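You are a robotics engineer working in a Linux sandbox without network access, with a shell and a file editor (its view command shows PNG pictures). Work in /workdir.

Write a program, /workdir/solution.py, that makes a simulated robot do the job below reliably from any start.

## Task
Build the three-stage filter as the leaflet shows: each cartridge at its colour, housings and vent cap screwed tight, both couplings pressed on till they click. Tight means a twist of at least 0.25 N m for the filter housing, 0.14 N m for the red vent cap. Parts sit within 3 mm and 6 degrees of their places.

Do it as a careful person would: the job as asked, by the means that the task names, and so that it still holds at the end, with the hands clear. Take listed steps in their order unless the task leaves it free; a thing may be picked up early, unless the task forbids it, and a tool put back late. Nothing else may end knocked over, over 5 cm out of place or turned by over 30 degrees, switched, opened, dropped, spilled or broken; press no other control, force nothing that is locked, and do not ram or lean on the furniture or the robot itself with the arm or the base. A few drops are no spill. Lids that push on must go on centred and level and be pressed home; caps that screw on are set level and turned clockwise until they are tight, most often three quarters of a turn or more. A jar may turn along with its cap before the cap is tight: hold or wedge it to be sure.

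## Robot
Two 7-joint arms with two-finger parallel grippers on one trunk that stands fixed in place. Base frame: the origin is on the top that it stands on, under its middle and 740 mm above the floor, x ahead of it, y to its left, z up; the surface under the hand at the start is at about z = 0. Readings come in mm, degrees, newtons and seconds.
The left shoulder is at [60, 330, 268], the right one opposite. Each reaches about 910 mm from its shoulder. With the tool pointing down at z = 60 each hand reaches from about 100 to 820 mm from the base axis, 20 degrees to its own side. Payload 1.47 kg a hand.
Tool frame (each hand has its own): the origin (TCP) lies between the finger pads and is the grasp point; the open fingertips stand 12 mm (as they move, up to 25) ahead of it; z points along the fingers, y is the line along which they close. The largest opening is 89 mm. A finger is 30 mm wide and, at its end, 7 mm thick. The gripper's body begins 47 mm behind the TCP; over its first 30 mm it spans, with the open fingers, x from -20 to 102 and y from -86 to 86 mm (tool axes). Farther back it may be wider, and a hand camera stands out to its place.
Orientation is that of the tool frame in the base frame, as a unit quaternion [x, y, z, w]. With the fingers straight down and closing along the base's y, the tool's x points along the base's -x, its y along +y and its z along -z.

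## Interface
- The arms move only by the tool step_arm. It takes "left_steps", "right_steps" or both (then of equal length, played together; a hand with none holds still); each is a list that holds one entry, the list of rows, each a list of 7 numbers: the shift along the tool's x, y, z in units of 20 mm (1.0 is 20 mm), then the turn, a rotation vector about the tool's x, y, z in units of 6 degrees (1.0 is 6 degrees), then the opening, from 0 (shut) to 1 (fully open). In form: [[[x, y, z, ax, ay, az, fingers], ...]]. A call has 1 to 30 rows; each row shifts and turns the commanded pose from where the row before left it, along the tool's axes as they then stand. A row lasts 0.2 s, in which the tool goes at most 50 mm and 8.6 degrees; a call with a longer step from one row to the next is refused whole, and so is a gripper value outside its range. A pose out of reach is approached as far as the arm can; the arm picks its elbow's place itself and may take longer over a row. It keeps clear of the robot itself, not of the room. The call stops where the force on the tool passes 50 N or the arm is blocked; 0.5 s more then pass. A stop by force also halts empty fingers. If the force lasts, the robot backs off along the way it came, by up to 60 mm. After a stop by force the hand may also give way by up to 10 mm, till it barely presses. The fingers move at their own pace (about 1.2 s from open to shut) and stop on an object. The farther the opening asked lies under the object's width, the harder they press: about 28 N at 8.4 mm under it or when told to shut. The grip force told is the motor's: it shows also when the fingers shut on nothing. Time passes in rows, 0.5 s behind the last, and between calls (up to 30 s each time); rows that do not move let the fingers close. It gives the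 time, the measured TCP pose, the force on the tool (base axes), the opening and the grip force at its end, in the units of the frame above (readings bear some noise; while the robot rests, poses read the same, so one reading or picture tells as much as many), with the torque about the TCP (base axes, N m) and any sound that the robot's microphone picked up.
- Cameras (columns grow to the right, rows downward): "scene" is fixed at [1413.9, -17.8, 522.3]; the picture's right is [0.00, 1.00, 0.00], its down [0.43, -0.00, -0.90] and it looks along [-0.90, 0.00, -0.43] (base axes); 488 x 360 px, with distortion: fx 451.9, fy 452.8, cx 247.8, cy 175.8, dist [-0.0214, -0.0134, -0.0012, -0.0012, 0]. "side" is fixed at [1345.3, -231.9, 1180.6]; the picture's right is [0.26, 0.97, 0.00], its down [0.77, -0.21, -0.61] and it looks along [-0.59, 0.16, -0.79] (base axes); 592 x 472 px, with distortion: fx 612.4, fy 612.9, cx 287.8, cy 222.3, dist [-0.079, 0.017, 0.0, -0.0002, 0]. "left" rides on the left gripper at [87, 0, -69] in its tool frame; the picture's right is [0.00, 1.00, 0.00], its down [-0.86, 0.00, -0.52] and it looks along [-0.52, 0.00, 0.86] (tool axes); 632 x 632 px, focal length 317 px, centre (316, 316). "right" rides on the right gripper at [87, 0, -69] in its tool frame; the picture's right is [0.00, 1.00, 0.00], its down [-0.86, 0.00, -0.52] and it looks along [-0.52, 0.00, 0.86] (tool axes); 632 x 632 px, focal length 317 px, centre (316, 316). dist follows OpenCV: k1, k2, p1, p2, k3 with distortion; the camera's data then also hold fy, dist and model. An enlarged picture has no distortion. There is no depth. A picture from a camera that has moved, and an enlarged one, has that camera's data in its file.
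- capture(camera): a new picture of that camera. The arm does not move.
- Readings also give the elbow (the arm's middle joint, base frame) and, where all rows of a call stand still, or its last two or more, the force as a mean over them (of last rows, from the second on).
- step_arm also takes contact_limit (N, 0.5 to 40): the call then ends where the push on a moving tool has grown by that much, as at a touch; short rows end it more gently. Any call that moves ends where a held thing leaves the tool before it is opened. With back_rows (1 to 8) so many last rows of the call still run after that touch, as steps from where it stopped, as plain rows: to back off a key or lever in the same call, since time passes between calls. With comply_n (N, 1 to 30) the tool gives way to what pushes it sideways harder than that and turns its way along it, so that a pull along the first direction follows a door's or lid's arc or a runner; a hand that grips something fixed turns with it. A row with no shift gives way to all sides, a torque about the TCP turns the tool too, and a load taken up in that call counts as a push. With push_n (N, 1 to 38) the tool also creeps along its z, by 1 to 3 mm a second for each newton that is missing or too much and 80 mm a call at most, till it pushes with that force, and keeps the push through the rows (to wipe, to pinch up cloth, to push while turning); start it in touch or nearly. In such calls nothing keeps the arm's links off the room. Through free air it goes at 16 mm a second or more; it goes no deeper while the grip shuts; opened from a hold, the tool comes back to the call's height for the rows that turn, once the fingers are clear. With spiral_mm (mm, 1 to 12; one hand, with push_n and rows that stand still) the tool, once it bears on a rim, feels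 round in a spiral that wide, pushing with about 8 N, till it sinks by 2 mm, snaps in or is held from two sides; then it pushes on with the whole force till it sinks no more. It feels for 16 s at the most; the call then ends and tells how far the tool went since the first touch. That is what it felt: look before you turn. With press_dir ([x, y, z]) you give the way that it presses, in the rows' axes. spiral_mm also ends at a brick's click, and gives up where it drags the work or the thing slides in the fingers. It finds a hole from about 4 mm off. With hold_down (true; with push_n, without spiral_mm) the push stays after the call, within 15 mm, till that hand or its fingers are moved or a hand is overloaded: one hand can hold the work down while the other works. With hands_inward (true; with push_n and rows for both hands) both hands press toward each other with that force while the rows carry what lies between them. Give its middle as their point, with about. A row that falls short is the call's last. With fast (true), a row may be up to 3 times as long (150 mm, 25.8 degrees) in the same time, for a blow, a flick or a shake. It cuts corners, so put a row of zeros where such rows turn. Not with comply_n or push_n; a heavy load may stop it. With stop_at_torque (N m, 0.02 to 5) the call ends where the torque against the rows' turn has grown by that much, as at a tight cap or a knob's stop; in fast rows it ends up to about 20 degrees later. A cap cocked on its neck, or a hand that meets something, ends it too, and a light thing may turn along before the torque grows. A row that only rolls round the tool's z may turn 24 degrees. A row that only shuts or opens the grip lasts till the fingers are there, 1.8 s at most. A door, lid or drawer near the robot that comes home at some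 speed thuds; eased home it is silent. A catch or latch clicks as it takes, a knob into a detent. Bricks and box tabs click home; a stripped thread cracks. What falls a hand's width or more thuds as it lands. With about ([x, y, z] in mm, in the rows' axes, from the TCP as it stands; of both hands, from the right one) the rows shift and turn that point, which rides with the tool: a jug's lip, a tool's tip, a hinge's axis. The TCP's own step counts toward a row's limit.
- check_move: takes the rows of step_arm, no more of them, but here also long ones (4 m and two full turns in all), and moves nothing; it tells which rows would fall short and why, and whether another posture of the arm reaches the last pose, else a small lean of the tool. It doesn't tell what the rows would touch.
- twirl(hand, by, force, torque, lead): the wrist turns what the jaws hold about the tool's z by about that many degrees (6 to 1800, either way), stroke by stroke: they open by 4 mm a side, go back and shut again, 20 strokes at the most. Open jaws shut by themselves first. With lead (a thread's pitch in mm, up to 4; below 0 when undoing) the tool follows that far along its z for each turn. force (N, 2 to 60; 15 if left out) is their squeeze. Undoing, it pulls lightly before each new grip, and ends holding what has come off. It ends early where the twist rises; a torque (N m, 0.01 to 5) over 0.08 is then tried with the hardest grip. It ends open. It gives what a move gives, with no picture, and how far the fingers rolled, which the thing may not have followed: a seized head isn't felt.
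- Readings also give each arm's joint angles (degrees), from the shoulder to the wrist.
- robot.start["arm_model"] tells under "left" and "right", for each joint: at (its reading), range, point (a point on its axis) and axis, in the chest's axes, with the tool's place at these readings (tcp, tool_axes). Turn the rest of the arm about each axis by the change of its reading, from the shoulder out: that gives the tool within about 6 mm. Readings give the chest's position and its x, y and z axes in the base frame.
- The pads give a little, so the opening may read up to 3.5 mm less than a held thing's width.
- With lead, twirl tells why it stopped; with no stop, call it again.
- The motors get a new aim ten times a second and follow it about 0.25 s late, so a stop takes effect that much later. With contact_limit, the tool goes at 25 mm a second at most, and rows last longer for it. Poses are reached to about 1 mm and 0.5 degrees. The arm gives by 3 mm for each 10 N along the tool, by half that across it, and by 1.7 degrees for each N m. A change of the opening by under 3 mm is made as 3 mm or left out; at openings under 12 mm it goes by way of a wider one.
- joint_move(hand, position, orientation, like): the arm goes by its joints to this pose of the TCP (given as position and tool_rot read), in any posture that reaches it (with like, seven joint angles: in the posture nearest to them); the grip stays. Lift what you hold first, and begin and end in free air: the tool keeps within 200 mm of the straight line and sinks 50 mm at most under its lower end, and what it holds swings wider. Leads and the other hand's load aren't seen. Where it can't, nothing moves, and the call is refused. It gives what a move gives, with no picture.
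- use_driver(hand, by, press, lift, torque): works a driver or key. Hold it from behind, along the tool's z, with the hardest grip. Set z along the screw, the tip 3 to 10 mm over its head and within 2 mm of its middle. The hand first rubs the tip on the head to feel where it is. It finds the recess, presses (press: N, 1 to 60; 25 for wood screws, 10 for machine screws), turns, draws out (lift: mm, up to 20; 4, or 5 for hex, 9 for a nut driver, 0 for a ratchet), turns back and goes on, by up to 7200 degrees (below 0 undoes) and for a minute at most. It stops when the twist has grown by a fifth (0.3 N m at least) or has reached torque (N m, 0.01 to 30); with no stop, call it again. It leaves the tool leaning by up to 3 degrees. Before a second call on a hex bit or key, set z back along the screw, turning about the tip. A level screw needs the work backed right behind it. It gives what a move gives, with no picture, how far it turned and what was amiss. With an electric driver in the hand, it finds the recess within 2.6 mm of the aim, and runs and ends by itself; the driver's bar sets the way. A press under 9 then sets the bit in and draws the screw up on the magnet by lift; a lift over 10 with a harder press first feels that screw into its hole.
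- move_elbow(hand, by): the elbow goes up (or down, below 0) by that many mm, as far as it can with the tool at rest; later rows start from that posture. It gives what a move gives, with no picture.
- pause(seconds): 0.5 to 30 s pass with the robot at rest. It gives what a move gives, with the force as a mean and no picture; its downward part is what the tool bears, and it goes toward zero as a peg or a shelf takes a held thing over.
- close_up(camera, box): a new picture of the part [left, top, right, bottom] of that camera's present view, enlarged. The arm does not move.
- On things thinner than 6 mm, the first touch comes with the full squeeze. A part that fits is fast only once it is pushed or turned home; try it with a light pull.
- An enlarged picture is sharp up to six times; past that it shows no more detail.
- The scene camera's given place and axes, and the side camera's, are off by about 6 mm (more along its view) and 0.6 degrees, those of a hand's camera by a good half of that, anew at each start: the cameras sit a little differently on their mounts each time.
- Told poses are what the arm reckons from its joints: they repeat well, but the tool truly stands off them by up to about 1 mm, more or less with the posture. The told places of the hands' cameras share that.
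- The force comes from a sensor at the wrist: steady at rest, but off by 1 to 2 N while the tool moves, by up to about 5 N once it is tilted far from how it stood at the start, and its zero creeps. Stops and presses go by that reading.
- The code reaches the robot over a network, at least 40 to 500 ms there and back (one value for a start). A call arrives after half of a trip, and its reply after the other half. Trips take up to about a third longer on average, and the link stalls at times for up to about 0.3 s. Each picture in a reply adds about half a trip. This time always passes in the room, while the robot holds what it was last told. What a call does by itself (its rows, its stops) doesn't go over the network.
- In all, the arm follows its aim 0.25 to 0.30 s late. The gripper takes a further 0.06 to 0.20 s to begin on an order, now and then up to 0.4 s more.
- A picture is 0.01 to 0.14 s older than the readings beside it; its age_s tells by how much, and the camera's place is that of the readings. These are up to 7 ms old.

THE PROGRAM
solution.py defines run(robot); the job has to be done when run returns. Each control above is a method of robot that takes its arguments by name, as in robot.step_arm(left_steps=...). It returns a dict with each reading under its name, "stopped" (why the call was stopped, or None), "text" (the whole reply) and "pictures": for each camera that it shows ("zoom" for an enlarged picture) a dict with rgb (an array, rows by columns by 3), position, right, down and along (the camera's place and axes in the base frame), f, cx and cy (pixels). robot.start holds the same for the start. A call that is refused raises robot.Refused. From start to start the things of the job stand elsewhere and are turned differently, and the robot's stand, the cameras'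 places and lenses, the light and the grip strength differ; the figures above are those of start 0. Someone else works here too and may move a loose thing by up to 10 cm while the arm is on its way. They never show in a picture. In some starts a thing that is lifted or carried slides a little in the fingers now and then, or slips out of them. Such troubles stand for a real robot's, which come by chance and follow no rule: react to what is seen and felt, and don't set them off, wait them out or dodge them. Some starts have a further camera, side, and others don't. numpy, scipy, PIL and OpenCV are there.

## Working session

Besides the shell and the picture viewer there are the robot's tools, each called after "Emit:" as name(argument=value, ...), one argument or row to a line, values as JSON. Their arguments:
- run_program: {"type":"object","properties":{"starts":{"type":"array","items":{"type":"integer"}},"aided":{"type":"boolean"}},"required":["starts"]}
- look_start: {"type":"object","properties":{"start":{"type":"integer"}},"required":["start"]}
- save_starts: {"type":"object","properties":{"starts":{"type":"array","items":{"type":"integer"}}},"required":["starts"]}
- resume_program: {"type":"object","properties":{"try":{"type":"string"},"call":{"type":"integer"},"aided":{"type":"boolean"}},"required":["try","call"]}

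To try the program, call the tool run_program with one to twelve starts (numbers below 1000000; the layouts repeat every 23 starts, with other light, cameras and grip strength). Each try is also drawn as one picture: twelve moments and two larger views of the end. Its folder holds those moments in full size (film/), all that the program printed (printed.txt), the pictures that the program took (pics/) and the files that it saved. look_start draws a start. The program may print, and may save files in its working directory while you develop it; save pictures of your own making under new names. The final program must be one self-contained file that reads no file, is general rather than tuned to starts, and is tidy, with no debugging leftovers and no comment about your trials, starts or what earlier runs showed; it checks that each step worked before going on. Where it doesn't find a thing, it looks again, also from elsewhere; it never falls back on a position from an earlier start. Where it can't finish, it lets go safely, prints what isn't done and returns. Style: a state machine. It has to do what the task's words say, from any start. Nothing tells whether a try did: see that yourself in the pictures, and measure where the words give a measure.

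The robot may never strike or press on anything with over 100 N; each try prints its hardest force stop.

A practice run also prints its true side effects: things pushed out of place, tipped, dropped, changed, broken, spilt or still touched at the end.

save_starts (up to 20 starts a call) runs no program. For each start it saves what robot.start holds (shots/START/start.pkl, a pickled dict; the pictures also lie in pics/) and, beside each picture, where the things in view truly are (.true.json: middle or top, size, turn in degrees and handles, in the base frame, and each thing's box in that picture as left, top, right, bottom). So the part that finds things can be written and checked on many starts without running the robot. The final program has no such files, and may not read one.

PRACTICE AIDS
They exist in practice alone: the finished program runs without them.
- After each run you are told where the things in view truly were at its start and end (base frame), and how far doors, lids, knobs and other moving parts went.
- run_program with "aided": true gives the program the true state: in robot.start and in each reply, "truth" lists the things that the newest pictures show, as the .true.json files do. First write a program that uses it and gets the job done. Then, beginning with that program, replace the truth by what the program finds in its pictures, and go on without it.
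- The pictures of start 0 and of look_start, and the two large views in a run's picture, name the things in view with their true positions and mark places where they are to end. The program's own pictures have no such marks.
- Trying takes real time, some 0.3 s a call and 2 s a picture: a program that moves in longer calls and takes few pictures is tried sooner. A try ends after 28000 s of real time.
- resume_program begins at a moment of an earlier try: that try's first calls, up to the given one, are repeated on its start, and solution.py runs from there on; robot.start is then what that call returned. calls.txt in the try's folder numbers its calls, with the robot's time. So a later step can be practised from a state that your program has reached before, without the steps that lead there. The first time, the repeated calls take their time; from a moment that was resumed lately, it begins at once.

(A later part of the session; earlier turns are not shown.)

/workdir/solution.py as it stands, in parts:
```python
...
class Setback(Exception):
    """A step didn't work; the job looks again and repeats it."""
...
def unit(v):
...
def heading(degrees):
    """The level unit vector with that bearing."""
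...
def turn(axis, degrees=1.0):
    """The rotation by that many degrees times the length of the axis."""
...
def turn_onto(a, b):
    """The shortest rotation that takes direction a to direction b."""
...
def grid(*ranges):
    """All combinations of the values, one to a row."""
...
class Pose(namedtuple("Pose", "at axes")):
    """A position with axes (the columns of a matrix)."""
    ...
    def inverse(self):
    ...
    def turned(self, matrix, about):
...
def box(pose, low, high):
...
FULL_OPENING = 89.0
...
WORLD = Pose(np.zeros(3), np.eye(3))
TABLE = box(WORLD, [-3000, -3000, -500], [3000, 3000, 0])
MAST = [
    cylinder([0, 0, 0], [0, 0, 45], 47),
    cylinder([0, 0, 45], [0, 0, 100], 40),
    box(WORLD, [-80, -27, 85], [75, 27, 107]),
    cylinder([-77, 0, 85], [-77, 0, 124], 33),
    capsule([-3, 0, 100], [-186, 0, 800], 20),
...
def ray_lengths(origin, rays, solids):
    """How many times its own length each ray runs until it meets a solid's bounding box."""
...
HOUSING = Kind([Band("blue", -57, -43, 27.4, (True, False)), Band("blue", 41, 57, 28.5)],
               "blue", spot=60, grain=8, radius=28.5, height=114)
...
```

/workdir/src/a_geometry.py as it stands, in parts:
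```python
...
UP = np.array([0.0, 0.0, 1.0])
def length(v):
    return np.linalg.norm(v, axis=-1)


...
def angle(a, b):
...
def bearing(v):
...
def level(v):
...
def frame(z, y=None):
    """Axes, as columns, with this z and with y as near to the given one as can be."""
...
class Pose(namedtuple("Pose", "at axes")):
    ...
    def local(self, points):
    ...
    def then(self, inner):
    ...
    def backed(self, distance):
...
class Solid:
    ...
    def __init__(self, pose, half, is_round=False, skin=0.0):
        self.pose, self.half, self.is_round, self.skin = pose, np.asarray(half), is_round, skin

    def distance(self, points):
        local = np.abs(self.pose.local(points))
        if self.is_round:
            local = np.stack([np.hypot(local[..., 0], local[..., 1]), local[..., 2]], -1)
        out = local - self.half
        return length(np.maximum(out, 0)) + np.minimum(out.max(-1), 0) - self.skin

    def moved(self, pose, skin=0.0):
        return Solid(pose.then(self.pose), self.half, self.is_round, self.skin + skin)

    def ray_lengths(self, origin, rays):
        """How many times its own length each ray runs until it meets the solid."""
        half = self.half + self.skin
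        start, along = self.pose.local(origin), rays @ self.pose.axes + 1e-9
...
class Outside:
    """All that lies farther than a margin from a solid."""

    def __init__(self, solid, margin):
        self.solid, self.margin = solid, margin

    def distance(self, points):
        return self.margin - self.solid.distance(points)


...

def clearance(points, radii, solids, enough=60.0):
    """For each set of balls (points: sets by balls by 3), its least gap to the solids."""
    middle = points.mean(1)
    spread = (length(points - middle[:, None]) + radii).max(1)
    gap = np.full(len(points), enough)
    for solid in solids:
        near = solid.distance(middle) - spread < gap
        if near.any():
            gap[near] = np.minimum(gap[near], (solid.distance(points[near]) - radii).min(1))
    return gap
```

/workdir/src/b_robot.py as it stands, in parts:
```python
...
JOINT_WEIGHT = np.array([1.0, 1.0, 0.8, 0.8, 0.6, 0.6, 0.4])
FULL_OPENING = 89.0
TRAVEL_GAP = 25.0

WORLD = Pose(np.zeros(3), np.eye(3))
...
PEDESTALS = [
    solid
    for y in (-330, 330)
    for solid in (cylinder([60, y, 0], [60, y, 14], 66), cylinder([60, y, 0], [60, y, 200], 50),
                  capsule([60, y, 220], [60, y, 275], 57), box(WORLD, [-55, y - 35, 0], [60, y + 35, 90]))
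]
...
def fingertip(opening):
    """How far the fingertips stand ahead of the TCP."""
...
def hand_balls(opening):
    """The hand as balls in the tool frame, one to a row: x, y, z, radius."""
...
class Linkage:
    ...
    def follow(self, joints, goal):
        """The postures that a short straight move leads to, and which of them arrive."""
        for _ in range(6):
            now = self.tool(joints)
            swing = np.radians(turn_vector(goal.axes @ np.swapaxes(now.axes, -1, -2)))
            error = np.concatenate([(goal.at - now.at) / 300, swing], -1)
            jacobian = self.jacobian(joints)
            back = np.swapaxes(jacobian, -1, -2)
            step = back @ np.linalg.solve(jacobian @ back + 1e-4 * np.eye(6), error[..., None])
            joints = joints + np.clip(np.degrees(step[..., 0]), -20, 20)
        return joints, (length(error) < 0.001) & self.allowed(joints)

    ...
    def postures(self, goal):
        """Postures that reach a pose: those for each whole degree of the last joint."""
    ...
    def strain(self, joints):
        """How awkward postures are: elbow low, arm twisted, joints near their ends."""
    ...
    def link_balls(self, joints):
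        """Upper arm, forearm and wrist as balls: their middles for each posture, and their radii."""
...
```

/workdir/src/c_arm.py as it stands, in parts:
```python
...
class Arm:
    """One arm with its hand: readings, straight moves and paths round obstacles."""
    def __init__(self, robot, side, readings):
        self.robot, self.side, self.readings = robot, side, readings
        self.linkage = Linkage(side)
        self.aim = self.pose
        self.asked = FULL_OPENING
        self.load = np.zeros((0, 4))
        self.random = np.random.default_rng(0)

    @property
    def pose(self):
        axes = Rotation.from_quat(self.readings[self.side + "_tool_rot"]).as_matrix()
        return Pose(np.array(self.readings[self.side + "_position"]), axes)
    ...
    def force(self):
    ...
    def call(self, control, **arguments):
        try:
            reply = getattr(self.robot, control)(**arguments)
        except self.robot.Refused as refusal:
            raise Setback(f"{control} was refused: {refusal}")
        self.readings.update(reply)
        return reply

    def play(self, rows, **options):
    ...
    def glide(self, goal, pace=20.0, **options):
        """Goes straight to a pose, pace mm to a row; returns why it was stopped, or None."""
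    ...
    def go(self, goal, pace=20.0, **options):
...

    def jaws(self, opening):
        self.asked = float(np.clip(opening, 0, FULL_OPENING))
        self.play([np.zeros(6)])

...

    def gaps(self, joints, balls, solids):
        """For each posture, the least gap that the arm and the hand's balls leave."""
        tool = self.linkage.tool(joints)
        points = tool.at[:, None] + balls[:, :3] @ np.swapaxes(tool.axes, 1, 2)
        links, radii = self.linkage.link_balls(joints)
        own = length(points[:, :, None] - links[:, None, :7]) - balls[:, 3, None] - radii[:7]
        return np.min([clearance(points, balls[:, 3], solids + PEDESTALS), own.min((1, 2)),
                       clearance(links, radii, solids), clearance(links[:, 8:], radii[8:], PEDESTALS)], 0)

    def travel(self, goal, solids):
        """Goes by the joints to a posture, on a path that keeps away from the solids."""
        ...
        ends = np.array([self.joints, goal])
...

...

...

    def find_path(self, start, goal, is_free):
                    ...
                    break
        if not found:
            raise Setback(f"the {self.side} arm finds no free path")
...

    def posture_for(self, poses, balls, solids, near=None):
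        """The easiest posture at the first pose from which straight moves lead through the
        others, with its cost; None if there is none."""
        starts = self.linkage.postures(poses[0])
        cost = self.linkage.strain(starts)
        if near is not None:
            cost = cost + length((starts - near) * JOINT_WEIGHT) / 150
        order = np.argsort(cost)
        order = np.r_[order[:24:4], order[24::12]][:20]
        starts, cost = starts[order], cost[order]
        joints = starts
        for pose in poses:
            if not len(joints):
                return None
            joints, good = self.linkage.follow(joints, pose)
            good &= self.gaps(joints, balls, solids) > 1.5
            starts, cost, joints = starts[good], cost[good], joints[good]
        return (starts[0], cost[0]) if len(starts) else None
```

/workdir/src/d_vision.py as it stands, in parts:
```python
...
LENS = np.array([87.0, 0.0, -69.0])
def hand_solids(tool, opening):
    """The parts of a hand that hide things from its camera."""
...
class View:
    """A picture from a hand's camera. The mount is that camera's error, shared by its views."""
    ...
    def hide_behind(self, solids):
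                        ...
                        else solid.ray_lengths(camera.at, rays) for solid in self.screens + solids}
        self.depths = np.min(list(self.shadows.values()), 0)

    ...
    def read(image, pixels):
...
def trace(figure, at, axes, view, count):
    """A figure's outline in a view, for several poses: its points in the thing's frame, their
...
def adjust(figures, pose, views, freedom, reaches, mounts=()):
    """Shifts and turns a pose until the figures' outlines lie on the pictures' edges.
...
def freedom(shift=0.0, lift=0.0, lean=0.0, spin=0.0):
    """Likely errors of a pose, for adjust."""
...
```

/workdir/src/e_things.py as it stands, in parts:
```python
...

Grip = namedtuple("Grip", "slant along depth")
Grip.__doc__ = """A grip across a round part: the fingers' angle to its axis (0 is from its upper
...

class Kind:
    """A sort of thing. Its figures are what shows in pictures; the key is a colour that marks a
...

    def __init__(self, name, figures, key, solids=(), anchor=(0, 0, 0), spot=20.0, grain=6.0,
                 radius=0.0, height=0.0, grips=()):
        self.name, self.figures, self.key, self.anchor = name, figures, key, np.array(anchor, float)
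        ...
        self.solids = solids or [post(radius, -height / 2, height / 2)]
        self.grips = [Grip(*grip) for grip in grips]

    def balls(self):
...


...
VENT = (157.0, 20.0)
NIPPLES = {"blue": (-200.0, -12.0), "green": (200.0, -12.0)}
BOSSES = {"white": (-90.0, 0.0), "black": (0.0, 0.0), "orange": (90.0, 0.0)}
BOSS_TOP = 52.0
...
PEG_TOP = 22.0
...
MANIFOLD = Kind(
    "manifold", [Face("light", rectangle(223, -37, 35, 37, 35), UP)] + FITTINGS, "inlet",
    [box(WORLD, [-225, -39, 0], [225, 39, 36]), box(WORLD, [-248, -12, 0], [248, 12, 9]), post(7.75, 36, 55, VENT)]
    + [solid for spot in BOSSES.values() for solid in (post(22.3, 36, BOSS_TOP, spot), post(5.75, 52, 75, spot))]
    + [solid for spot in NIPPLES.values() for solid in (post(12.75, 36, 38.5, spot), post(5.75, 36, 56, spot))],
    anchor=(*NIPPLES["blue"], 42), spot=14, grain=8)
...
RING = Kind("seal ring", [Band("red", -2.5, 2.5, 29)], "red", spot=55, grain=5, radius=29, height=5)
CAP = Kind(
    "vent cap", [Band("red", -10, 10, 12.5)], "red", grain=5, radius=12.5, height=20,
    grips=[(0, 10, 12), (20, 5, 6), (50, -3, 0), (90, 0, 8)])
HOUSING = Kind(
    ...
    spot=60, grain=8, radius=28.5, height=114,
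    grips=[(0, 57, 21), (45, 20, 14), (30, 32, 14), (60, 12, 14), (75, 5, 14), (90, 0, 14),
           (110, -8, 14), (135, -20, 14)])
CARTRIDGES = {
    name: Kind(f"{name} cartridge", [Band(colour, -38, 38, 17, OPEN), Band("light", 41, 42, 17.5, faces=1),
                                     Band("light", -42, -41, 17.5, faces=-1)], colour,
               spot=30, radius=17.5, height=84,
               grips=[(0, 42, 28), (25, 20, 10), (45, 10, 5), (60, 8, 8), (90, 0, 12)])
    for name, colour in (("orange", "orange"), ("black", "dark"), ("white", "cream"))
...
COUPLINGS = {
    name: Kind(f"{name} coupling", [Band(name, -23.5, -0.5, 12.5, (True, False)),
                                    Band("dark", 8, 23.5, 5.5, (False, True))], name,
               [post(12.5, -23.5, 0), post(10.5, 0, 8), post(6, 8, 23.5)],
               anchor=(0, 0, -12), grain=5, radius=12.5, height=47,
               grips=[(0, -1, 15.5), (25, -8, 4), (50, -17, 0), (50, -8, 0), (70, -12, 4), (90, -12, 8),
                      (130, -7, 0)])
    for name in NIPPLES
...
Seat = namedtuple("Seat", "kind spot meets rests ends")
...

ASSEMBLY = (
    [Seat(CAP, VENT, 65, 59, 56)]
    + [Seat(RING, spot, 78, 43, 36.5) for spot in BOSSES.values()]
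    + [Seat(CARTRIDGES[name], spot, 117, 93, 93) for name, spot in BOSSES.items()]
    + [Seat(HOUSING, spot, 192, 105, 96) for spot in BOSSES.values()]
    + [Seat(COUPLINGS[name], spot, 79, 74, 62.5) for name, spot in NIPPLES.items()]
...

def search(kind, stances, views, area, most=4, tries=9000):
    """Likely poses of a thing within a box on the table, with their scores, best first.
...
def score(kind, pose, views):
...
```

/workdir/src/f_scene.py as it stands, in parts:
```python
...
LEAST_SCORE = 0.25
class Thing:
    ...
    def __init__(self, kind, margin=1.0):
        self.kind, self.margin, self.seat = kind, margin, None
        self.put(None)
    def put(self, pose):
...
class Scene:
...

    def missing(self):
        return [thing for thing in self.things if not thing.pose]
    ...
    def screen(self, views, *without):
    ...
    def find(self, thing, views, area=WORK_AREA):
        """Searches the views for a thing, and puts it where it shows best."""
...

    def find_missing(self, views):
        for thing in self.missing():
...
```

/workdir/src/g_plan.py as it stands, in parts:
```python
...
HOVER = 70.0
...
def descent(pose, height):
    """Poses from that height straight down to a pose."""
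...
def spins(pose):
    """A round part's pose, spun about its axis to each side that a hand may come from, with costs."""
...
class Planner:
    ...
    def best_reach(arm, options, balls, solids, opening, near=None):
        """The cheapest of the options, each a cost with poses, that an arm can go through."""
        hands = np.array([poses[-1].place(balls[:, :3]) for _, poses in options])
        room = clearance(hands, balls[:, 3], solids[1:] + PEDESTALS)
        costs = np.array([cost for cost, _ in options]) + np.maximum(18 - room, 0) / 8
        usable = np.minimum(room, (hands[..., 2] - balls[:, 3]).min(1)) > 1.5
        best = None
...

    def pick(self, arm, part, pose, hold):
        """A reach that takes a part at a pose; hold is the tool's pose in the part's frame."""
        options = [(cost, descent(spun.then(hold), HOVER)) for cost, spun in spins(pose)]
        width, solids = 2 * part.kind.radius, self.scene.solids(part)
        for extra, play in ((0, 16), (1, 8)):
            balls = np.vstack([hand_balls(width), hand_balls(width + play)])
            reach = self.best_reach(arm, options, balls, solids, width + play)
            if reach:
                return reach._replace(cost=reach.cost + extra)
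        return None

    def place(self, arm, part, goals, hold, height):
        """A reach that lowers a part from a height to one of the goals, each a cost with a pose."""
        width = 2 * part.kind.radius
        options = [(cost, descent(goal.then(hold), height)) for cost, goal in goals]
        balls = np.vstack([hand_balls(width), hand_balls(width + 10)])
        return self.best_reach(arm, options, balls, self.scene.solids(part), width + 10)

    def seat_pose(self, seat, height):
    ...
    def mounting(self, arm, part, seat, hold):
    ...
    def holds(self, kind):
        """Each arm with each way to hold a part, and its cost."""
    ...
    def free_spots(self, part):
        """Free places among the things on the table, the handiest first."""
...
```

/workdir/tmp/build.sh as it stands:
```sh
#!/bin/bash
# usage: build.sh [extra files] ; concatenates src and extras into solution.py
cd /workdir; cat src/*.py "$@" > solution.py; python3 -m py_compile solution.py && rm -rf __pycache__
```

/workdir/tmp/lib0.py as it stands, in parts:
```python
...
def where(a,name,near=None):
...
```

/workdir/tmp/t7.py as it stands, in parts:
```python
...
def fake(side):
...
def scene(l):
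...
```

```bash
kill -- -$(cat /tmp/bash_jobs.1000/9ca87f34b8d2/pid); cd /workdir/tmp; cat a.txt b.txt | tail -8; export OMP_NUM_THREADS=1; timeout 200 python3 -m cProfile -s tottime t7.py 16 | head -30
```

```text
13: ven r0/0.1 whi l0/0.2 bla l0/0.1 ora l0/0.1 hou r45/2.1 hou r45/1.6 hou r90/1.7 blu r70/3.2 gre r90/2.1Sl 77
14: ven r20/0.4 whi l0/0.0 bla l0/0.1 ora l0/1.2 hou r75/1.2 hou r60/0.9 hou r45/0.9 blu l90/2.8Sl gre r70/1.0 61
15: ven r0/0.6 whi l0/0.1 bla l0/0.2 ora l0/0.0 hou l0/0.1 hou r110/0.8Sl hou r75/0.4 blu l50/0.4 gre l0/0.2 62
16: ven r0/0.4 whi l0/0.3 bla l0/0.6 ora l0/0.0 hou r45/0.9 hou r60/1.8 hou r60/1.0 blu r70/0.5 gre r0/0.1 53
17: ven l0/0.0 whi l25/1.1 bla l0/0.5 ora l0/0.8 hou l60/1.3 hou l45/1.0 hou r110/0.2Sl blu r50/1.3 gre l50/1.6 66
18: ven l0/1.1 whi l0/0.1 bla l0/0.1 ora l0/0.0 hou l90/1.8 hou l60/1.8 hou r110/1.0Sl blu l50/1.3 gre r90/0.0Sl 100
19: ven r0/0.1 whi r0/0.1 bla l0/0.2 ora l0/0.0 hou r60/0.6 hou r45/1.1 hou r45/0.5 blu r70/0.3 gre FAIL 67
20: ven r0/0.4 whi l0/0.6 bla l0/0.6 ora l0/0.1 hou l60/1.2 hou r135/1.3Sl hou r0/0.7 blu r90/1.8Sl gre r90/0.4Sl 81
16: ven r0/0.4 whi l0/0.3 bla l0/0.6 ora l0/0.0 hou r45/0.9 hou r60/1.8 hou r60/1.0 blu r70/0.5 gre r0/0.1 62
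         26818421 function calls (26801565 primitive calls) in 62.673 seconds

   Ordered by: internal time

   ncalls  tottime  percall  cumtime  percall filename:lineno(function)
  1254405   25.459    0.000   25.459    0.000 {method 'reduce' of 'numpy.ufunc' objects}
   384804    8.644    0.000   39.533    0.000 SRC:115(distance)
   384804    3.625    0.000    3.625    0.000 SRC:86(local)
   556958    2.880    0.000    3.367    0.000 shape_base.py:380(stack)
   406131    2.873    0.000   11.709    0.000 _linalg.py:2623(norm)
     7055    1.996    0.000   43.300    0.006 SRC:169(clearance)
     2275    1.663    0.001   45.074    0.020 SRC:422(gaps)
   103256    1.254    0.000    4.388    0.000 numeric.py:1556(cross)
   619536    1.096    0.000    1.720    0.000 numeric.py:1420(normalize_axis_tuple)
    32456    1.005    0.000    4.824    0.000 SRC:257(chain)
   131636    0.773    0.000    2.261    0.000 SRC:211(about_z)
   309768    0.761    0.000    2.825    0.000 numeric.py:1482(moveaxis)
    13650    0.729    0.000    6.952    0.001 SRC:271(jacobian)
    13650    0.637    0.000    1.800    0.000 SRC:62(turn_vector)
   100388    0.552    0.000    1.636    0.000 SRC:216(about_y)
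     2275    0.521    0.000   12.138    0.005 SRC:281(follow)
   232024    0.383    0.000    0.503    0.000 numeric.py:98(zeros_like)
    13652    0.372    0.000    0.703    0.000 numeric.py:2373(isclose)
   406131    0.349    0.000   12.106    0.000 SRC:26(length)
3009023/3007710    0.345    0.000    0.345    0.000 {built-in method builtins.len}
  2918002    0.269    0.000    0.269    0.000 {built-in method numpy.asanyarray}
  1493317    0.249    0.000    0.249    0.000 {built-in method numpy.lib.array_utils.normalize_axis_index}
    13650    0.235    0.000    0.413    0.000 _linalg.py:382(solve)
   558667    0.217    0.000    0.348    0.000 shape_base.py:208(_arrays_for_stack_dispatcher)
```

```bash
cd /workdir; python3 - <<'E'
s=open('src/a_geometry.py').read()
a=s.index("        local = np.abs(self.pose.local(points))"); b=s.index("    def moved")
s=s[:a]+'''        local = np.abs(self.pose.local(points))
        x, y, z = local[..., 0], local[..., 1], local[..., 2]
        if self.is_round:
            x, z = np.hypot(x, y) - self.half[0], z - self.half[1]
            y = np.minimum(x, 0)
        else:
            x, y, z = x - self.half[0], y - self.half[1], z - self.half[2]
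        deepest = np.maximum(np.maximum(x, y), z)
        outside = np.sqrt(np.maximum(x, 0) ** 2 + np.maximum(y, 0) ** 2 + np.maximum(z, 0) ** 2)
        return np.where(deepest > 0, outside, deepest) - self.skin

'''+s[b:]
s=s.replace("    return np.linalg.norm(v, axis=-1)",'    return np.sqrt(np.einsum("...i,...i", v, v))')
a=s.index("def clearance")
s=s[:a]+'''def clearance(points, radii, solids, enough=60.0):
    """For each set of balls (points: sets by balls by 3), its least gap to the solids, up to enough."""
    middle = points.mean(1)
    spread = (length(points - middle[:, None]) + radii).max(1)
    gap = np.full(len(points), enough)
    for solid in solids:
        near = solid.distance(middle) - spread < gap
        if near.any():
            gap[near] = np.minimum(gap[near], (solid.distance(points[near]) - radii).min(1))
    return gap


'''
open('src/a_geometry.py','w').write(s)
s=open('src/c_arm.py').read()
a=s.index("    def gaps"); b=s.index("    def travel")
s=s[:a]+'''    def link_gaps(self, joints, balls, solids):
        """For each posture, the least gap from the links to the solids and to the hand's balls."""
        links, radii = self.linkage.link_balls(joints)
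        tool = self.linkage.tool(joints)
        upper_arm = (links[:, :7] - tool.at[:, None]) @ tool.axes
        own = length(balls[:, None, :3] - upper_arm[:, None]) - balls[:, 3, None] - radii[:7]
        tall = [solid for solid in solids if solid.top > (links[..., 2] - radii).min() - ROOM]
        return np.min([own.min((1, 2)), clearance(links, radii, tall, ROOM),
                       clearance(links[:, 8:], radii[8:], PEDESTALS, ROOM)], 0)

    def gaps(self, joints, balls, solids):
        """For each posture, the least gap that the arm and the hand's balls leave."""
        tool = self.linkage.tool(joints)
        points = tool.at[:, None] + balls[:, :3] @ np.swapaxes(tool.axes, 1, 2)
        return np.minimum(clearance(points, balls[:, 3], solids + PEDESTALS, ROOM), self.link_gaps(joints, balls, solids))

'''+s[b:]
a=s.index("    def posture_for")
s=s[:a]+'''    def posture_for(self, poses, balls, solids, near=None):
        """The easiest posture at the first pose from which straight moves lead through the
        others, with its cost; None if there is none."""
        starts = self.linkage.postures(poses[0])
        hands = np.array([pose.place(balls[:, :3]) for pose in poses])
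        if not len(starts) or clearance(hands, balls[:, 3], solids + PEDESTALS, ROOM).min() < LEAST_GAP:
            return None
        cost = self.linkage.strain(starts)
        if near is not None:
            cost = cost + length((starts - near) * JOINT_WEIGHT) / 150
        order = np.argsort(cost)
        order = np.r_[order[:24:4], order[24::12]][:20]
        starts, cost = starts[order], cost[order]
        joints = starts
        for pose in poses:
            joints, good = self.linkage.follow(joints, pose)
            good &= self.link_gaps(joints, balls, solids) > LEAST_GAP
            if not good.any():
                return None
            starts, cost, joints = starts[good], cost[good], joints[good]
        return starts[0], cost[0]


'''
open('src/c_arm.py','w').write(s)
s=open('src/b_robot.py').read()
s=s.replace("TRAVEL_GAP = 25.0\n","LEAST_GAP, TRAVEL_GAP, ROOM = 1.5, 25.0, 30.0\n")
s=s.replace('''            jacobian = self.jacobian(joints)
''','''            if length(error).max() < 0.001:
                break
            jacobian = self.jacobian(joints)
''')
open('src/b_robot.py','w').write(s)
s=open('src/a_geometry.py').read()
s=s.replace('''np.asarray(half), is_round, skin
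''','''np.asarray(half), is_round, skin
        self.top = pose.at[2] + np.abs(pose.axes[2]) @ (self.half[[0, 0, 1]] if is_round else self.half) + skin
''')
s=s.replace('''    """All that lies farther than a margin from a solid."""
''','''    """All that lies farther than a margin from a solid."""

    top = np.inf
''')
open('src/a_geometry.py','w').write(s)

s=open('src/g_plan.py').read()
s=s.replace('''        room = clearance(hands, balls[:, 3], solids[1:] + PEDESTALS)
''','''        room = clearance(hands, balls[:, 3], solids[1:] + PEDESTALS, 18.0)
''').replace("np.maximum(18 - room, 0) / 8","(18 - room) / 8").replace(".min(1)) > 1.5",".min(1)) > LEAST_GAP")
a=s.index("    def pick("); b=s.index("    def place(")
s=s[:a]+'''    def pick(self, arm, part, pose, hold):
        """A reach that takes a part at a pose; hold is the tool's pose in the part's frame.
        Where the table is in the fingers' way, they reach less deep."""
        width, solids = 2 * part.kind.radius, self.scene.solids(part)
        spare = hold.place([0, 0, fingertip(width)])[0] / hold.axes[0, 2] - 2 if hold.at[0] else 0
        for extra, play in ((0, 16), (1, 8)):
            balls, options = np.vstack([hand_balls(width), hand_balls(width + play)]), []
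            for cost, spun in spins(pose):
                tool = spun.then(hold)
                back = (2 - (tool.place(balls[:, :3])[:, 2] - balls[:, 3]).min()) / max(-tool.axes[2, 2], 0.1)
                back = np.clip(back, 0, max(spare, 0))
                options.append((cost + extra + back / 12, descent(tool.backed(back), HOVER)))
            reach = self.best_reach(arm, options, balls, solids, width + play)
            if reach:
                return reach
        return None

'''+s[b:]
open('src/g_plan.py','w').write(s)
E
cd tmp; export OMP_NUM_THREADS=1;  timeout 200 python3 -m cProfile -s tottime t7.py 0 | head -16
```

```text
0: ven r20/0.5 whi l0/0.1 bla l0/0.1 ora l0/0.2 hou r90/1.0 hou l90/3.6Sl hou r90/3.5 blu r50/0.4 gre r50/0.3 15
         10942452 function calls (10925594 primitive calls) in 15.564 seconds

   Ordered by: internal time

   ncalls  tottime  percall  cumtime  percall filename:lineno(function)
   150117    3.175    0.000    4.016    0.000 SRC:116(distance)
     2698    1.485    0.001    5.300    0.002 SRC:432(link_gaps)
   163086    0.936    0.000    1.109    0.000 shape_base.py:380(stack)
   150117    0.825    0.000    0.825    0.000 SRC:86(local)
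    35840    0.629    0.000    0.629    0.000 {built-in method numpy._core._multiarray_umath.c_einsum}
     6370    0.579    0.000    5.137    0.001 SRC:177(clearance)
   332507    0.532    0.000    0.532    0.000 {method 'reduce' of 'numpy.ufunc' objects}
    17755    0.522    0.000    2.454    0.000 SRC:265(chain)
    42395    0.481    0.000    1.667    0.000 numeric.py:1556(cross)
    75706    0.420    0.000    1.213    0.000 SRC:219(about_z)
```

```bash
cd /workdir/tmp; export OMP_NUM_THREADS=1; (timeout 500 python3 t7.py 1 2 3 4 5 6 7 8 9 10 11 > a.txt 2>&1 &  timeout 500 python3 t7.py 12 13 14 15 16 17 18 19 20 21 22 > b.txt 2>&1; wait); cat a.txt b.txt
```

```text
1: ven r0/0.3 whi l0/0.1 bla l0/0.2 ora l0/0.4 hou l45/2.5 hou r90/1.0 hou l90/3.4Sl blu l50/0.6 gre r50/0.7 13
2: ven l0/0.0 whi l45/1.3 bla l0/0.4 ora l25/0.5 hou l60/0.6 hou l90/0.5 hou l75/0.8 blu l90/1.6Sl NOFASTEN gre FAIL 12
3: ven r20/0.5 whi l0/0.5 bla l0/0.5 ora l0/0.3 hou r110/1.6Sl hou r45/0.8 hou FAIL blu l50/1.7 gre r50/0.4 14
4: ven r20/0.5 whi l0/0.1 bla l0/0.3 ora l0/0.5 hou r45/0.8 hou l110/2.9Sl hou r90/3.2 blu l50/0.7 gre r90/1.7Sl 14
5: ven r0/0.2 whi l0/0.2 bla l0/0.5 ora l0/0.3 hou r75/2.4 hou r60/2.0 hou r60/1.9 blu l70/0.3 gre r50/1.1 14
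6: ven r0/0.2 whi l0/0.1 bla l0/0.9 ora l0/0.1 hou r90/1.3 hou r45/2.2 hou l30/2.1 blu l50/0.5 gre r90/0.3Sl NOFASTEN 13
7: ven r0/0.2 whi l0/0.5 bla l0/0.2 ora l0/0.4 hou r45/4.0 hou l45/2.1 hou l75/1.7 blu l50/0.3 gre l25/0.2 13
8: ven r0/0.8 whi r0/0.1 bla l0/0.8 ora l25/0.5 hou r60/0.6 hou r45/3.3 hou r45/0.9 blu r130/0.4Sl gre r50/0.7 12
9: ven r0/0.2 whi l0/0.4 bla l0/0.6 ora l0/0.1 hou r60/1.0 hou r45/1.1 hou l45/1.2 blu r50/0.9 gre l50/0.0 12
10: ven r20/0.3 whi l0/0.6 bla l0/1.1 ora l0/0.5 hou r90/1.0 hou l90/7.1Sl hou r60/1.9 blu r70/0.2 gre r50/0.9 13
11: ven r0/0.4 whi l0/0.1 bla l0/0.2 ora l0/0.8 hou r90/1.8 hou r45/2.2 hou FAIL blu l50/3.1 gre l0/0.0 15
12: ven r0/0.1 whi l0/0.3 bla l0/0.4 ora l0/0.4 hou r45/1.0 hou l45/2.2 hou r90/2.2 blu l50/2.0 gre r0/0.2 12
13: ven r0/0.1 whi l0/0.2 bla l0/0.1 ora l0/0.1 hou r45/2.1 hou r45/1.6 hou r90/1.7 blu r70/3.2 gre r90/2.1Sl 14
14: ven r20/0.4 whi l0/0.0 bla l0/0.1 ora l0/1.2 hou r75/1.2 hou r45/1.9 hou r45/0.9 blu r90/2.8Sl gre r70/1.0 11
15: ven r0/0.6 whi l0/0.1 bla l0/0.2 ora l0/0.0 hou l0/0.1 hou r110/0.8Sl hou r75/0.4 blu l50/0.4 gre l0/0.2 11
16: ven r0/0.4 whi l0/0.3 bla l0/0.6 ora l0/0.0 hou r45/0.9 hou r45/2.8 hou r60/1.0 blu r70/0.5 gre r0/0.1 10
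17: ven l0/0.0 whi l25/1.1 bla l0/0.5 ora l0/0.8 hou l60/1.4 hou l45/1.0 hou l90/2.4 blu r50/1.3 gre l50/1.6 11
18: ven l0/1.1 whi l0/0.1 bla l0/0.1 ora l0/0.0 hou l90/1.8 hou l60/1.8 hou r90/3.7 blu l50/1.3 gre r90/0.0Sl 14
19: ven r0/0.1 whi r0/0.1 bla l0/0.2 ora l0/0.0 hou r60/0.6 hou r45/1.1 hou r45/0.5 blu r70/0.3 gre FAIL 10
20: ven r0/0.4 whi l0/0.6 bla l0/0.6 ora l0/0.1 hou l45/1.6 hou r135/1.3Sl hou r0/0.7 blu r90/1.8Sl gre r90/0.4Sl 14
21: ven r20/0.3 whi l0/1.8 bla r0/0.2 ora l0/0.2 hou r45/0.6 hou r45/2.5 hou r90/2.0 blu l50/0.3 gre r50/0.6 10
22: ven r0/0.2 whi l0/2.1 bla l0/0.2 ora l0/0.5 hou r45/0.8 hou r45/1.3 hou r45/1.1 blu l50/0.1 gre r70/2.5 10
```

```bash
cd /workdir/tmp; export OMP_NUM_THREADS=1; cat > t8.py <<'E'
from t7 import *
for l,idx in((2,14),(3,None),(11,None),(19,14),(6,14)):
    S=scene(l); P=Planner(S,[fake('left'),fake('right')])
    print('L',l,S.manifold.pose.at)
    for t in S.parts:
        if t.kind is HOUSING or 'coup' in t.kind.name: print('  ',t.kind.name,t.pose.at,t.pose.axes[:,2],[(int(length(level(t.pose.at-a.linkage.shoulder))),int(bearing(t.pose.at-a.linkage.shoulder)-bearing(t.pose.axes[:,2])+180)%360-180) for a in P.arms])
    for seat in ASSEMBLY[:-1 if idx else 7]:
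        p=[p for p in S.parts if p.kind is seat.kind and not p.seat][0]; p.seat=seat; p.put(P.seat_pose(seat,seat.ends))
    if idx:
        p=S.things[idx]; seat=ASSEMBLY[-1]
        for c,a,h in P.holds(p.kind):
            m=P.mounting(a,p,seat,h); k=P.pick(a,p,p.pose,h)
            if m or k: print('   ',a.side,round(angle(h.axes[:,2],-UP)),h.axes[1,1],'mount',m and round(m.cost,1),'pick',k and round(k.cost,1))
        print(P.free_spots(p))
E
python3 t8.py
```

```text
L 2 [503.5   4.6   0. ]
   housing [281.2 114.2  28.5] [ 1.  -0.3  0. ] [(309, -28), (496, 80)]
   housing [ 212.8 -172.3   28.5] [0.1 1.  0. ] [(524, -160), (219, -41)]
   housing [168.1 -21.2  28.5] [-0.6  0.8  0. ] [(367, 164), (327, -54)]
   blue coupling [800.9 193.5  12.5] [-0.2 -1.   0. ] [(753, 91), (907, 137)]
   green coupling [ 745.5 -105.5   23.5] [0. 0. 1.] [(812, -33), (721, 18)]
    left 0 1.0 mount 1.4 pick None
    right 0 1.0 mount 1.5 pick None
    left 25 1.0000000000000002 mount 1.6 pick None
    right 25 1.0000000000000002 mount 1.5 pick None
    left 25 -1.0000000000000002 mount 1.8 pick None
    right 25 -1.0000000000000002 mount 1.5 pick None
    left 50 1.0 mount 2.0 pick None
    right 50 1.0 mount 2.0 pick None
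    left 50 -1.0 mount 2.0 pick None
    right 50 -1.0 mount 2.0 pick None
    left 50 1.0 mount 1.7 pick None
    right 50 1.0 mount 1.7 pick None
    left 50 -1.0 mount 1.7 pick None
    right 50 -1.0 mount 1.7 pick None
    left 70 1.0 mount 2.2 pick None
    right 70 1.0 mount 2.2 pick None
[array([300., 200.,   0.]), array([160., 120.,   0.]), array([ 160., -100.,    0.]), array([160.,   0.,   0.]), array([200., 220.,   0.])]
L 3 [501.8  -8.1   0. ]
   housing [814.7 -43.7  28.5] [0.5 0.9 0. ] [(842, -87), (807, -40)]
   housing [ 855.5 -178.    28.5] [-1.  -0.2  0. ] [(943, 135), (809, 179)]
   housing [889.5 122.6  28.5] [0.2 1.  0. ] [(855, -93), (944, -50)]
   blue coupling [282.1 -81.7  12.5] [ 0.2 -1.   0. ] [(467, 14), (333, 124)]
   green coupling [123.4 -57.8  12.5] [ 1.  -0.2  0. ] [(392, -68), (279, 89)]
L 11 [450.   39.6   0. ]
   housing [880.5 -26.   28.5] [ 0.3 -1.   0. ] [(894, 50), (875, 94)]
   housing [756.7 -29.8  28.5] [ 0.9 -0.4  0. ] [(784, -2), (758, 48)]
   housing [ 798.4 -168.8   28.5] [-0.4  0.9  0. ] [(891, -147), (755, -101)]
   blue coupling [177.3  33.7  12.5] [ 0.5 -0.9  0. ] [(318, -10), (382, 131)]
   green coupling [147.2 -19.6  23.5] [0. 0. 1.] [(360, -77), (322, 74)]
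L 19 [ 346.8 -147.3    0. ]
   housing [ 548.8 -522.5   28.5] [0.5 0.9 0. ] [(982, -121), (525, -83)]
   housing [ 670.1 -435.2   28.5] [0.2 1.  0. ] [(978, -132), (619, -90)]
   housing [ 404.3 -492.4   28.5] [0.5 0.9 0. ] [(891, -131), (380, -89)]
   blue coupling [157.9 103.   12.5] [-0.2  1.   0. ] [(247, -169), (443, -25)]
   green coupling [242.4  55.2  12.5] [-0.8  0.6  0. ] [(329, 163), (426, -77)]
    right 0 1.0 mount 1.6 pick None
    left 25 1.0000000000000002 mount 2.9 pick None
    right 25 1.0000000000000002 mount 1.5 pick None
    left 25 -1.0000000000000002 mount 2.9 pick None
    right 25 -1.0000000000000002 mount 1.5 pick None
    left 50 1.0 mount 3.5 pick None
    right 50 1.0 mount 2.0 pick None
    left 50 -1.0 mount 3.5 pick None
    right 50 -1.0 mount 2.0 pick None
    left 50 1.0 mount 3.1 pick None
    right 50 1.0 mount 1.7 pick None
    left 50 -1.0 mount 3.1 pick None
    right 50 -1.0 mount 1.7 pick None
    left 70 1.0 mount 3.4 pick None
    right 70 1.0 mount 2.2 pick None
[array([260., 220.,   0.]), array([180., 160.,   0.]), array([360.,   0.,   0.]), array([  80., -140.,    0.]), array([ 80., 140.,   0.])]
L 6 [503.6 -10.8   0. ]
   housing [ 728.7 -103.3   28.5] [0.6 0.8 0. ] [(796, -86), (706, -35)]
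   housing [ 864.  -203.2   28.5] [-0.6  0.8  0. ] [(964, -164), (813, -121)]
   housing [830.1 115.7  28.5] [-0.5  0.9  0. ] [(799, -137), (889, -91)]
   blue coupling [219.7 -37.4  12.5] [-0.7 -0.7  0. ] [(400, 70), (333, -162)]
   green coupling [173.3 217.9  12.5] [0.9 0.3 0. ] [(159, -64), (559, 59)]
    right 0 1.0 mount 2.6 pick None
    left 25 1.0000000000000002 mount 2.2 pick None
    right 25 1.0000000000000002 mount 2.0 pick None
    left 25 -1.0000000000000002 mount 2.7 pick None
    right 25 -1.0000000000000002 mount 2.0 pick None
    right 50 1.0 mount 2.5 pick None
    right 50 -1.0 mount 2.5 pick None
    right 50 1.0 mount 2.3 pick None
    right 50 -1.0 mount 2.3 pick None
    right 70 1.0 mount 2.9 pick None
    left 90 1.0 mount None pick 2.1
    right 90 1.0 mount None pick 0.3
    left 90 -1.0 mount None pick 2.1
    right 90 -1.0 mount None pick 0.3
    left 130 1.0 mount None pick 1.7
    right 130 1.0 mount None pick 0.8
    left 130 -1.0 mount None pick 3.5
    right 130 -1.0 mount None pick 0.8
[array([ 240., -180.,    0.]), array([ 160., -120.,    0.]), array([120., 140.,   0.]), array([160.,   0.,   0.]), array([  60., -140.,    0.])]
```

```bash
cd /workdir; python3 - <<'E'
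s=open('src/e_things.py').read()
a=s.index("Grip = namedtuple"); b=s.index("class Kind")
s=s[:a]+'''Hold = namedtuple("Hold", "tool width spare")
Hold.__doc__ = """A way to hold a round part: the tool's pose in the part's frame, coming from its
x side; the width between the fingers; and how much less deep they may reach."""


def across(radius, grips):
    """Holds across a round part. A grip gives the fingers' angle to its axis (0 is from the upper
    end), where along the axis they cross it, and how far their tips reach past that point."""
    holds = []
    for slant, along, depth in grips:
        z = -turn([0, 1, 0], slant)[:, 2]
        at = along * UP + (depth - fingertip(2 * radius)) * z
        for side in (1, -1) if slant else (1,):
            holds.append(Hold(Pose(at, frame(z, [0, side, 0])), 2 * radius, max(depth - 2, 0) if slant else 0))
    return holds


def end_to_end(height):
    at = np.array([fingertip(height) - 8, 0, 0])
    return [Hold(Pose(at, frame([-1, 0, 0], side * UP)), height, 3) for side in (1, -1)]


'''+s[b:]
s=s.replace("radius=0.0, height=0.0, grips=()):","radius=0.0, height=0.0, holds=()):")
s=s.replace("        self.grips = [Grip(*grip) for grip in grips]\n","        self.holds = holds\n")
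s=s.replace("grips=[(0, 10, 12), (20, 5, 6), (50, -3, 0), (90, 0, 8)])","holds=across(12.5, [(0, 10, 12), (15, 4, 5), (30, 1, 0), (50, -3, 0), (90, 0, 8), (130, 3, 0)]))")
s=s.replace('''grips=[(0, 57, 21), (45, 20, 14), (30, 32, 14), (60, 12, 14), (75, 5, 14), (90, 0, 14),
           (110, -8, 14), (135, -20, 14)])''','''holds=across(28.5, [(0, 57, 21), (45, 20, 14), (30, 32, 14), (60, 12, 14), (75, 5, 14), (90, 0, 14),
                        (105, -6, 14), (120, -12, 14), (135, -20, 14), (150, -32, 14)]))''')
s=s.replace("grips=[(0, 42, 28), (25, 20, 10), (45, 10, 5), (60, 8, 8), (90, 0, 12)])","holds=across(17.5, [(0, 42, 28), (15, 25, 12), (30, 18, 10), (45, 10, 10), (60, 8, 10),\n                                   (90, 0, 12), (125, -8, 10)]))")
s=s.replace('''grips=[(0, -1, 15.5), (25, -8, 4), (50, -17, 0), (50, -8, 0), (70, -12, 4), (90, -12, 8),
                      (130, -7, 0)])''','''holds=across(12.5, [(0, -1, 15.5), (20, -10, 4), (50, -17, 0), (35, -11, 0), (50, -8, 0),
                                   (70, -12, 4), (90, -12, 8), (110, -12, 4), (130, -7, 0)]) + end_to_end(47))''')
a=s.index("ASSEMBLY = ("); b=s.index("def search(")
s=s[:a]+'''ASSEMBLY = [
    [Seat(CAP, VENT, 65, 59, 56)],
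    [Seat(RING, spot, 78, 43, 36.5) for spot in BOSSES.values()],
    [Seat(CARTRIDGES[name], spot, 117, 93, 93) for name, spot in BOSSES.items()],
    [Seat(HOUSING, spot, 192, 105, 96) for spot in BOSSES.values()],
    [Seat(COUPLINGS[name], spot, 79, 74, 62.5) for name, spot in NIPPLES.items()],
]


'''+s[b:]
open('src/e_things.py','w').write(s)

s=open('src/f_scene.py').read()
s=s.replace("self.kind, self.margin, self.seat = kind, margin, None","self.kind, self.margin = kind, margin\n        self.seat, self.is_inspected, self.is_home = None, False, False")
s=s.replace('''    def missing(self):''','''    def seat_pose(self, seat, height):
        return Pose(self.manifold.pose.place([*seat.spot, height]), np.eye(3))

    def missing(self):''')
s=s.replace('''    def find_missing(self''','''    def measure(self, thing, views, errors, reaches=(5, 2.5, 1.2)):
        """Corrects a thing's pose by the views; tells whether they show it there."""
        self.screen(views, thing)
        pose = adjust(thing.kind.figures, thing.pose, views, errors, reaches)
        is_there = score(thing.kind, pose, views) > LEAST_SCORE
        if is_there:
            thing.put(pose)
        return is_there

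    def find_missing(self''')
open('src/f_scene.py','w').write(s)

s=open('src/c_arm.py').read()
s=s.replace('''        self.random = np.random.default_rng(0)
''','''        self.random = np.random.default_rng(0)
        first = View(readings["pictures"][side], np.zeros(6), [])
        self.lens, self.focal, self.picture_size = self.pose.inverse().then(first.told), first.focal, first.size
        self.mount = np.zeros(6)
''')
s=s.replace('''    def jaws(self''','''    def settle(self, goal):
        """Goes to a pose close by, making up for what the arm falls short."""
        self.go(goal, 10.0)
        for _ in range(3):
            if length(goal.at - self.pose.at) < 0.3:
                break
            self.aim = self.pose
            self.go(goal)

    def rise(self, height, pace=12.0):
        self.go(self.aim.shifted(UP * height), pace)

    def look(self, target=None, span=None):
        """A view from the hand's camera: all of it, or enlarged to a span round a target."""
        self.call("pause", seconds=0.5)
        if target is None:
            picture = self.call("capture", camera=self.side)["pictures"][self.side]
        else:
            local = self.pose.then(self.lens).local(target)
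            half = np.clip(self.focal * span / 2 / max(local[2], 1), 55, self.picture_size.min() / 2)
            middle = self.picture_size / 2 + self.focal * local[:2] / max(local[2], 1)
            middle = np.clip(middle, half, self.picture_size - half)
            part = [int(v) for v in (*(middle - half), *(middle + half))]
            picture = self.call("close_up", camera=self.side, box=part)["pictures"]["zoom"]
        return View(picture, self.mount, hand_solids(self.pose, self.opening) + MAST + PEDESTALS)

    def jaws(self''')
s=s.replace('''        self.readings.update(reply)
        return reply''','''        self.readings.update(reply)
        self.has_clicked |= "heard: snap" in reply["text"]
        return reply''')
s=s.replace("        self.load = np.zeros((0, 4))\n","        self.load, self.has_clicked = np.zeros((0, 4)), False\n")
open('src/c_arm.py','w').write(s)
s=open('src/d_vision.py').read()
s=s.replace("self.depths = np.min(list(self.shadows.values()), 0)","self.depths = np.min([np.full(rays.shape[:2], np.inf), *self.shadows.values()], 0)")
open('src/d_vision.py','w').write(s)
E
cat > src/g_plan.py <<'E'
# ---------------------------------------------------------------- planning

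HOVER = 70.0
SIGHT = np.array([-np.sin(np.radians(15)), 0.0, np.cos(np.radians(15))])
YAWS = np.arange(0, 360, 15)
RING_LEAN = 18.0
RING_WALL = 21.8

Reach = namedtuple("Reach", "cost arm posture poses opening")
Reach.__doc__ = """A posture that an arm travels to, and the poses that it then goes through straight."""

Transfer = namedtuple("Transfer", "cost hold pick stop")
Transfer.__doc__ = """How a part is taken, and the spot where it is put down on its way, if any."""


def cheapest(plans):
    return min(filter(None, plans), key=lambda plan: plan.cost, default=None)


def descent(pose, height):
    """Poses from that height straight down to a pose."""
    return [pose.shifted(UP * z) for z in np.linspace(height, 0, int(height / 45) + 2)]


def from_above(spot, tips, opening, yaw):
    """The upright tool over a spot, with its fingertips at a height and closing along a bearing."""
    return Pose(level(spot) + UP * (tips + fingertip(opening)), frame(-UP, heading(yaw)))


def viewing(eye, target, yaw):
    """The tool's pose with its camera at the eye and the target well clear of the fingers."""
    axes = frame(target - eye, heading(yaw)) @ frame(SIGHT, [0, 1, 0]).T
    return Pose(eye - axes @ LENS, axes)


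def is_lying(pose):
    return abs(pose.axes[2, 2]) < 0.7


def spins(pose):
    """A round part's pose, spun about its axis to each side that a hand may come from, with costs."""
    axis = pose.axes[:, 2]
    if not is_lying(pose):
        return [(0.0, Pose(pose.at, frame(axis, heading(yaw)))) for yaw in YAWS]
    axes = frame(axis, np.cross(axis, UP))
    return [(abs(roll) / 25, Pose(pose.at, axes @ turn(UP, roll))) for roll in (0, -12, 12, -22, 22, -32, 32)]


def tipping(centre, toward, side):
    """Poses that pinch a ring from outside, roll it, and leave it leaning on its peg."""
    pinch = from_above(centre, PEG_TOP - 6.5, 58, bearing(side * toward))
    pivot = level(centre) + 25 * toward + (PEG_TOP - 4) * UP
    rolled = pinch.turned(turn(np.cross(UP, toward), 13), pivot).shifted(-0.4 * UP)
    return [pinch, rolled, rolled.shifted(10 * toward - 4 * UP)]


class Planner:
    def __init__(self, scene, arms):
        self.scene, self.arms = scene, arms

    def other(self, arm):
        return self.arms[1 - self.arms.index(arm)]

    @staticmethod
    def best_reach(arm, options, balls, solids, opening, near=None):
        """The cheapest of the options, each a cost with poses, that an arm can go through."""
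        hands = np.array([poses[-1].place(balls[:, :3]) for _, poses in options])
        room = clearance(hands, balls[:, 3], [s for s in solids if s is not TABLE] + PEDESTALS, 18.0)
        costs = np.array([cost for cost, _ in options]) + (18 - room) / 8
        usable = np.minimum(room, (hands[..., 2] - balls[:, 3]).min(1)) > LEAST_GAP
        best = None
        for i in np.argsort(costs):
            if best and best.cost < costs[i] + 0.6:
                break
            found = usable[i] and arm.posture_for(options[i][1], balls, solids, near)
            if found and (not best or costs[i] + found[1] < best.cost):
                best = Reach(costs[i] + found[1], arm, found[0], options[i][1], opening)
        return best

    def either_arm(self, options, balls, solids, opening, arms=None):
        return cheapest(self.best_reach(arm, options, balls, solids, opening, arm.joints)
                        for arm in arms or self.arms)

    def viewpoint(self, target, distance, thing=None, shun=(), arms=None):
        """A reach from which a hand's camera sees a point, if it can be from another side than shun."""
        screens = MAST + PEDESTALS + [s for t in self.scene.things if t is not thing for s in t.shape]
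        options = []
        for slope, yaw in itertools.product((25, 8, 40), range(0, 360, 45)):
            eye = target + distance * turn(heading(yaw), slope) @ UP
            rays = target + grid([-15, 15], [-15, 15], [5]) - eye
            cost = 4 * (ray_lengths(eye, rays, screens) < 1).mean() + abs(slope - 25) / 30
            cost += sum(max(50 - angle(eye - target, spot - target), 0) / 12 for spot in shun)
            options += [(cost + abs(roll) / 200, [viewing(eye, target, yaw + roll)]) for roll in (0, -70, 70, 180)]
        balls = hand_balls(FULL_OPENING) + [0, 0, 0, 20]
        return self.either_arm(options, balls, self.scene.solids(), FULL_OPENING, arms)

    def pick(self, arm, part, pose, hold):
        """A reach that takes a part at a pose. Where the table is in the way, the fingers reach less deep."""
        solids = self.scene.solids(part)
        for extra, play in ((0, 16), (1, 8)):
            balls, options = np.vstack([hand_balls(hold.width), hand_balls(hold.width + play)]), []
            for cost, spun in spins(pose):
                tool = spun.then(hold.tool)
                lowest = (tool.place(balls[:, :3])[:, 2] - balls[:, 3]).min()
                back = np.clip((2 - lowest) / max(-tool.axes[2, 2], 0.1), 0, hold.spare)
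                options.append((cost + extra + back / 12, descent(tool.backed(back), HOVER)))
            reach = self.best_reach(arm, options, balls, solids, hold.width + play)
            if reach:
                return reach
        return None

    def place(self, arm, part, goals, hold, height):
        """A reach that lowers a part from a height to one of the goals, each a cost with a pose."""
        options = [(cost, descent(goal.then(hold.tool), height)) for cost, goal in goals]
        balls = np.vstack([hand_balls(hold.width), hand_balls(hold.width + 10)])
        return self.best_reach(arm, options, balls, self.scene.solids(part), hold.width + 10)

    def mounting(self, arm, part, seat, hold):
        goals = spins(self.scene.seat_pose(seat, seat.rests))
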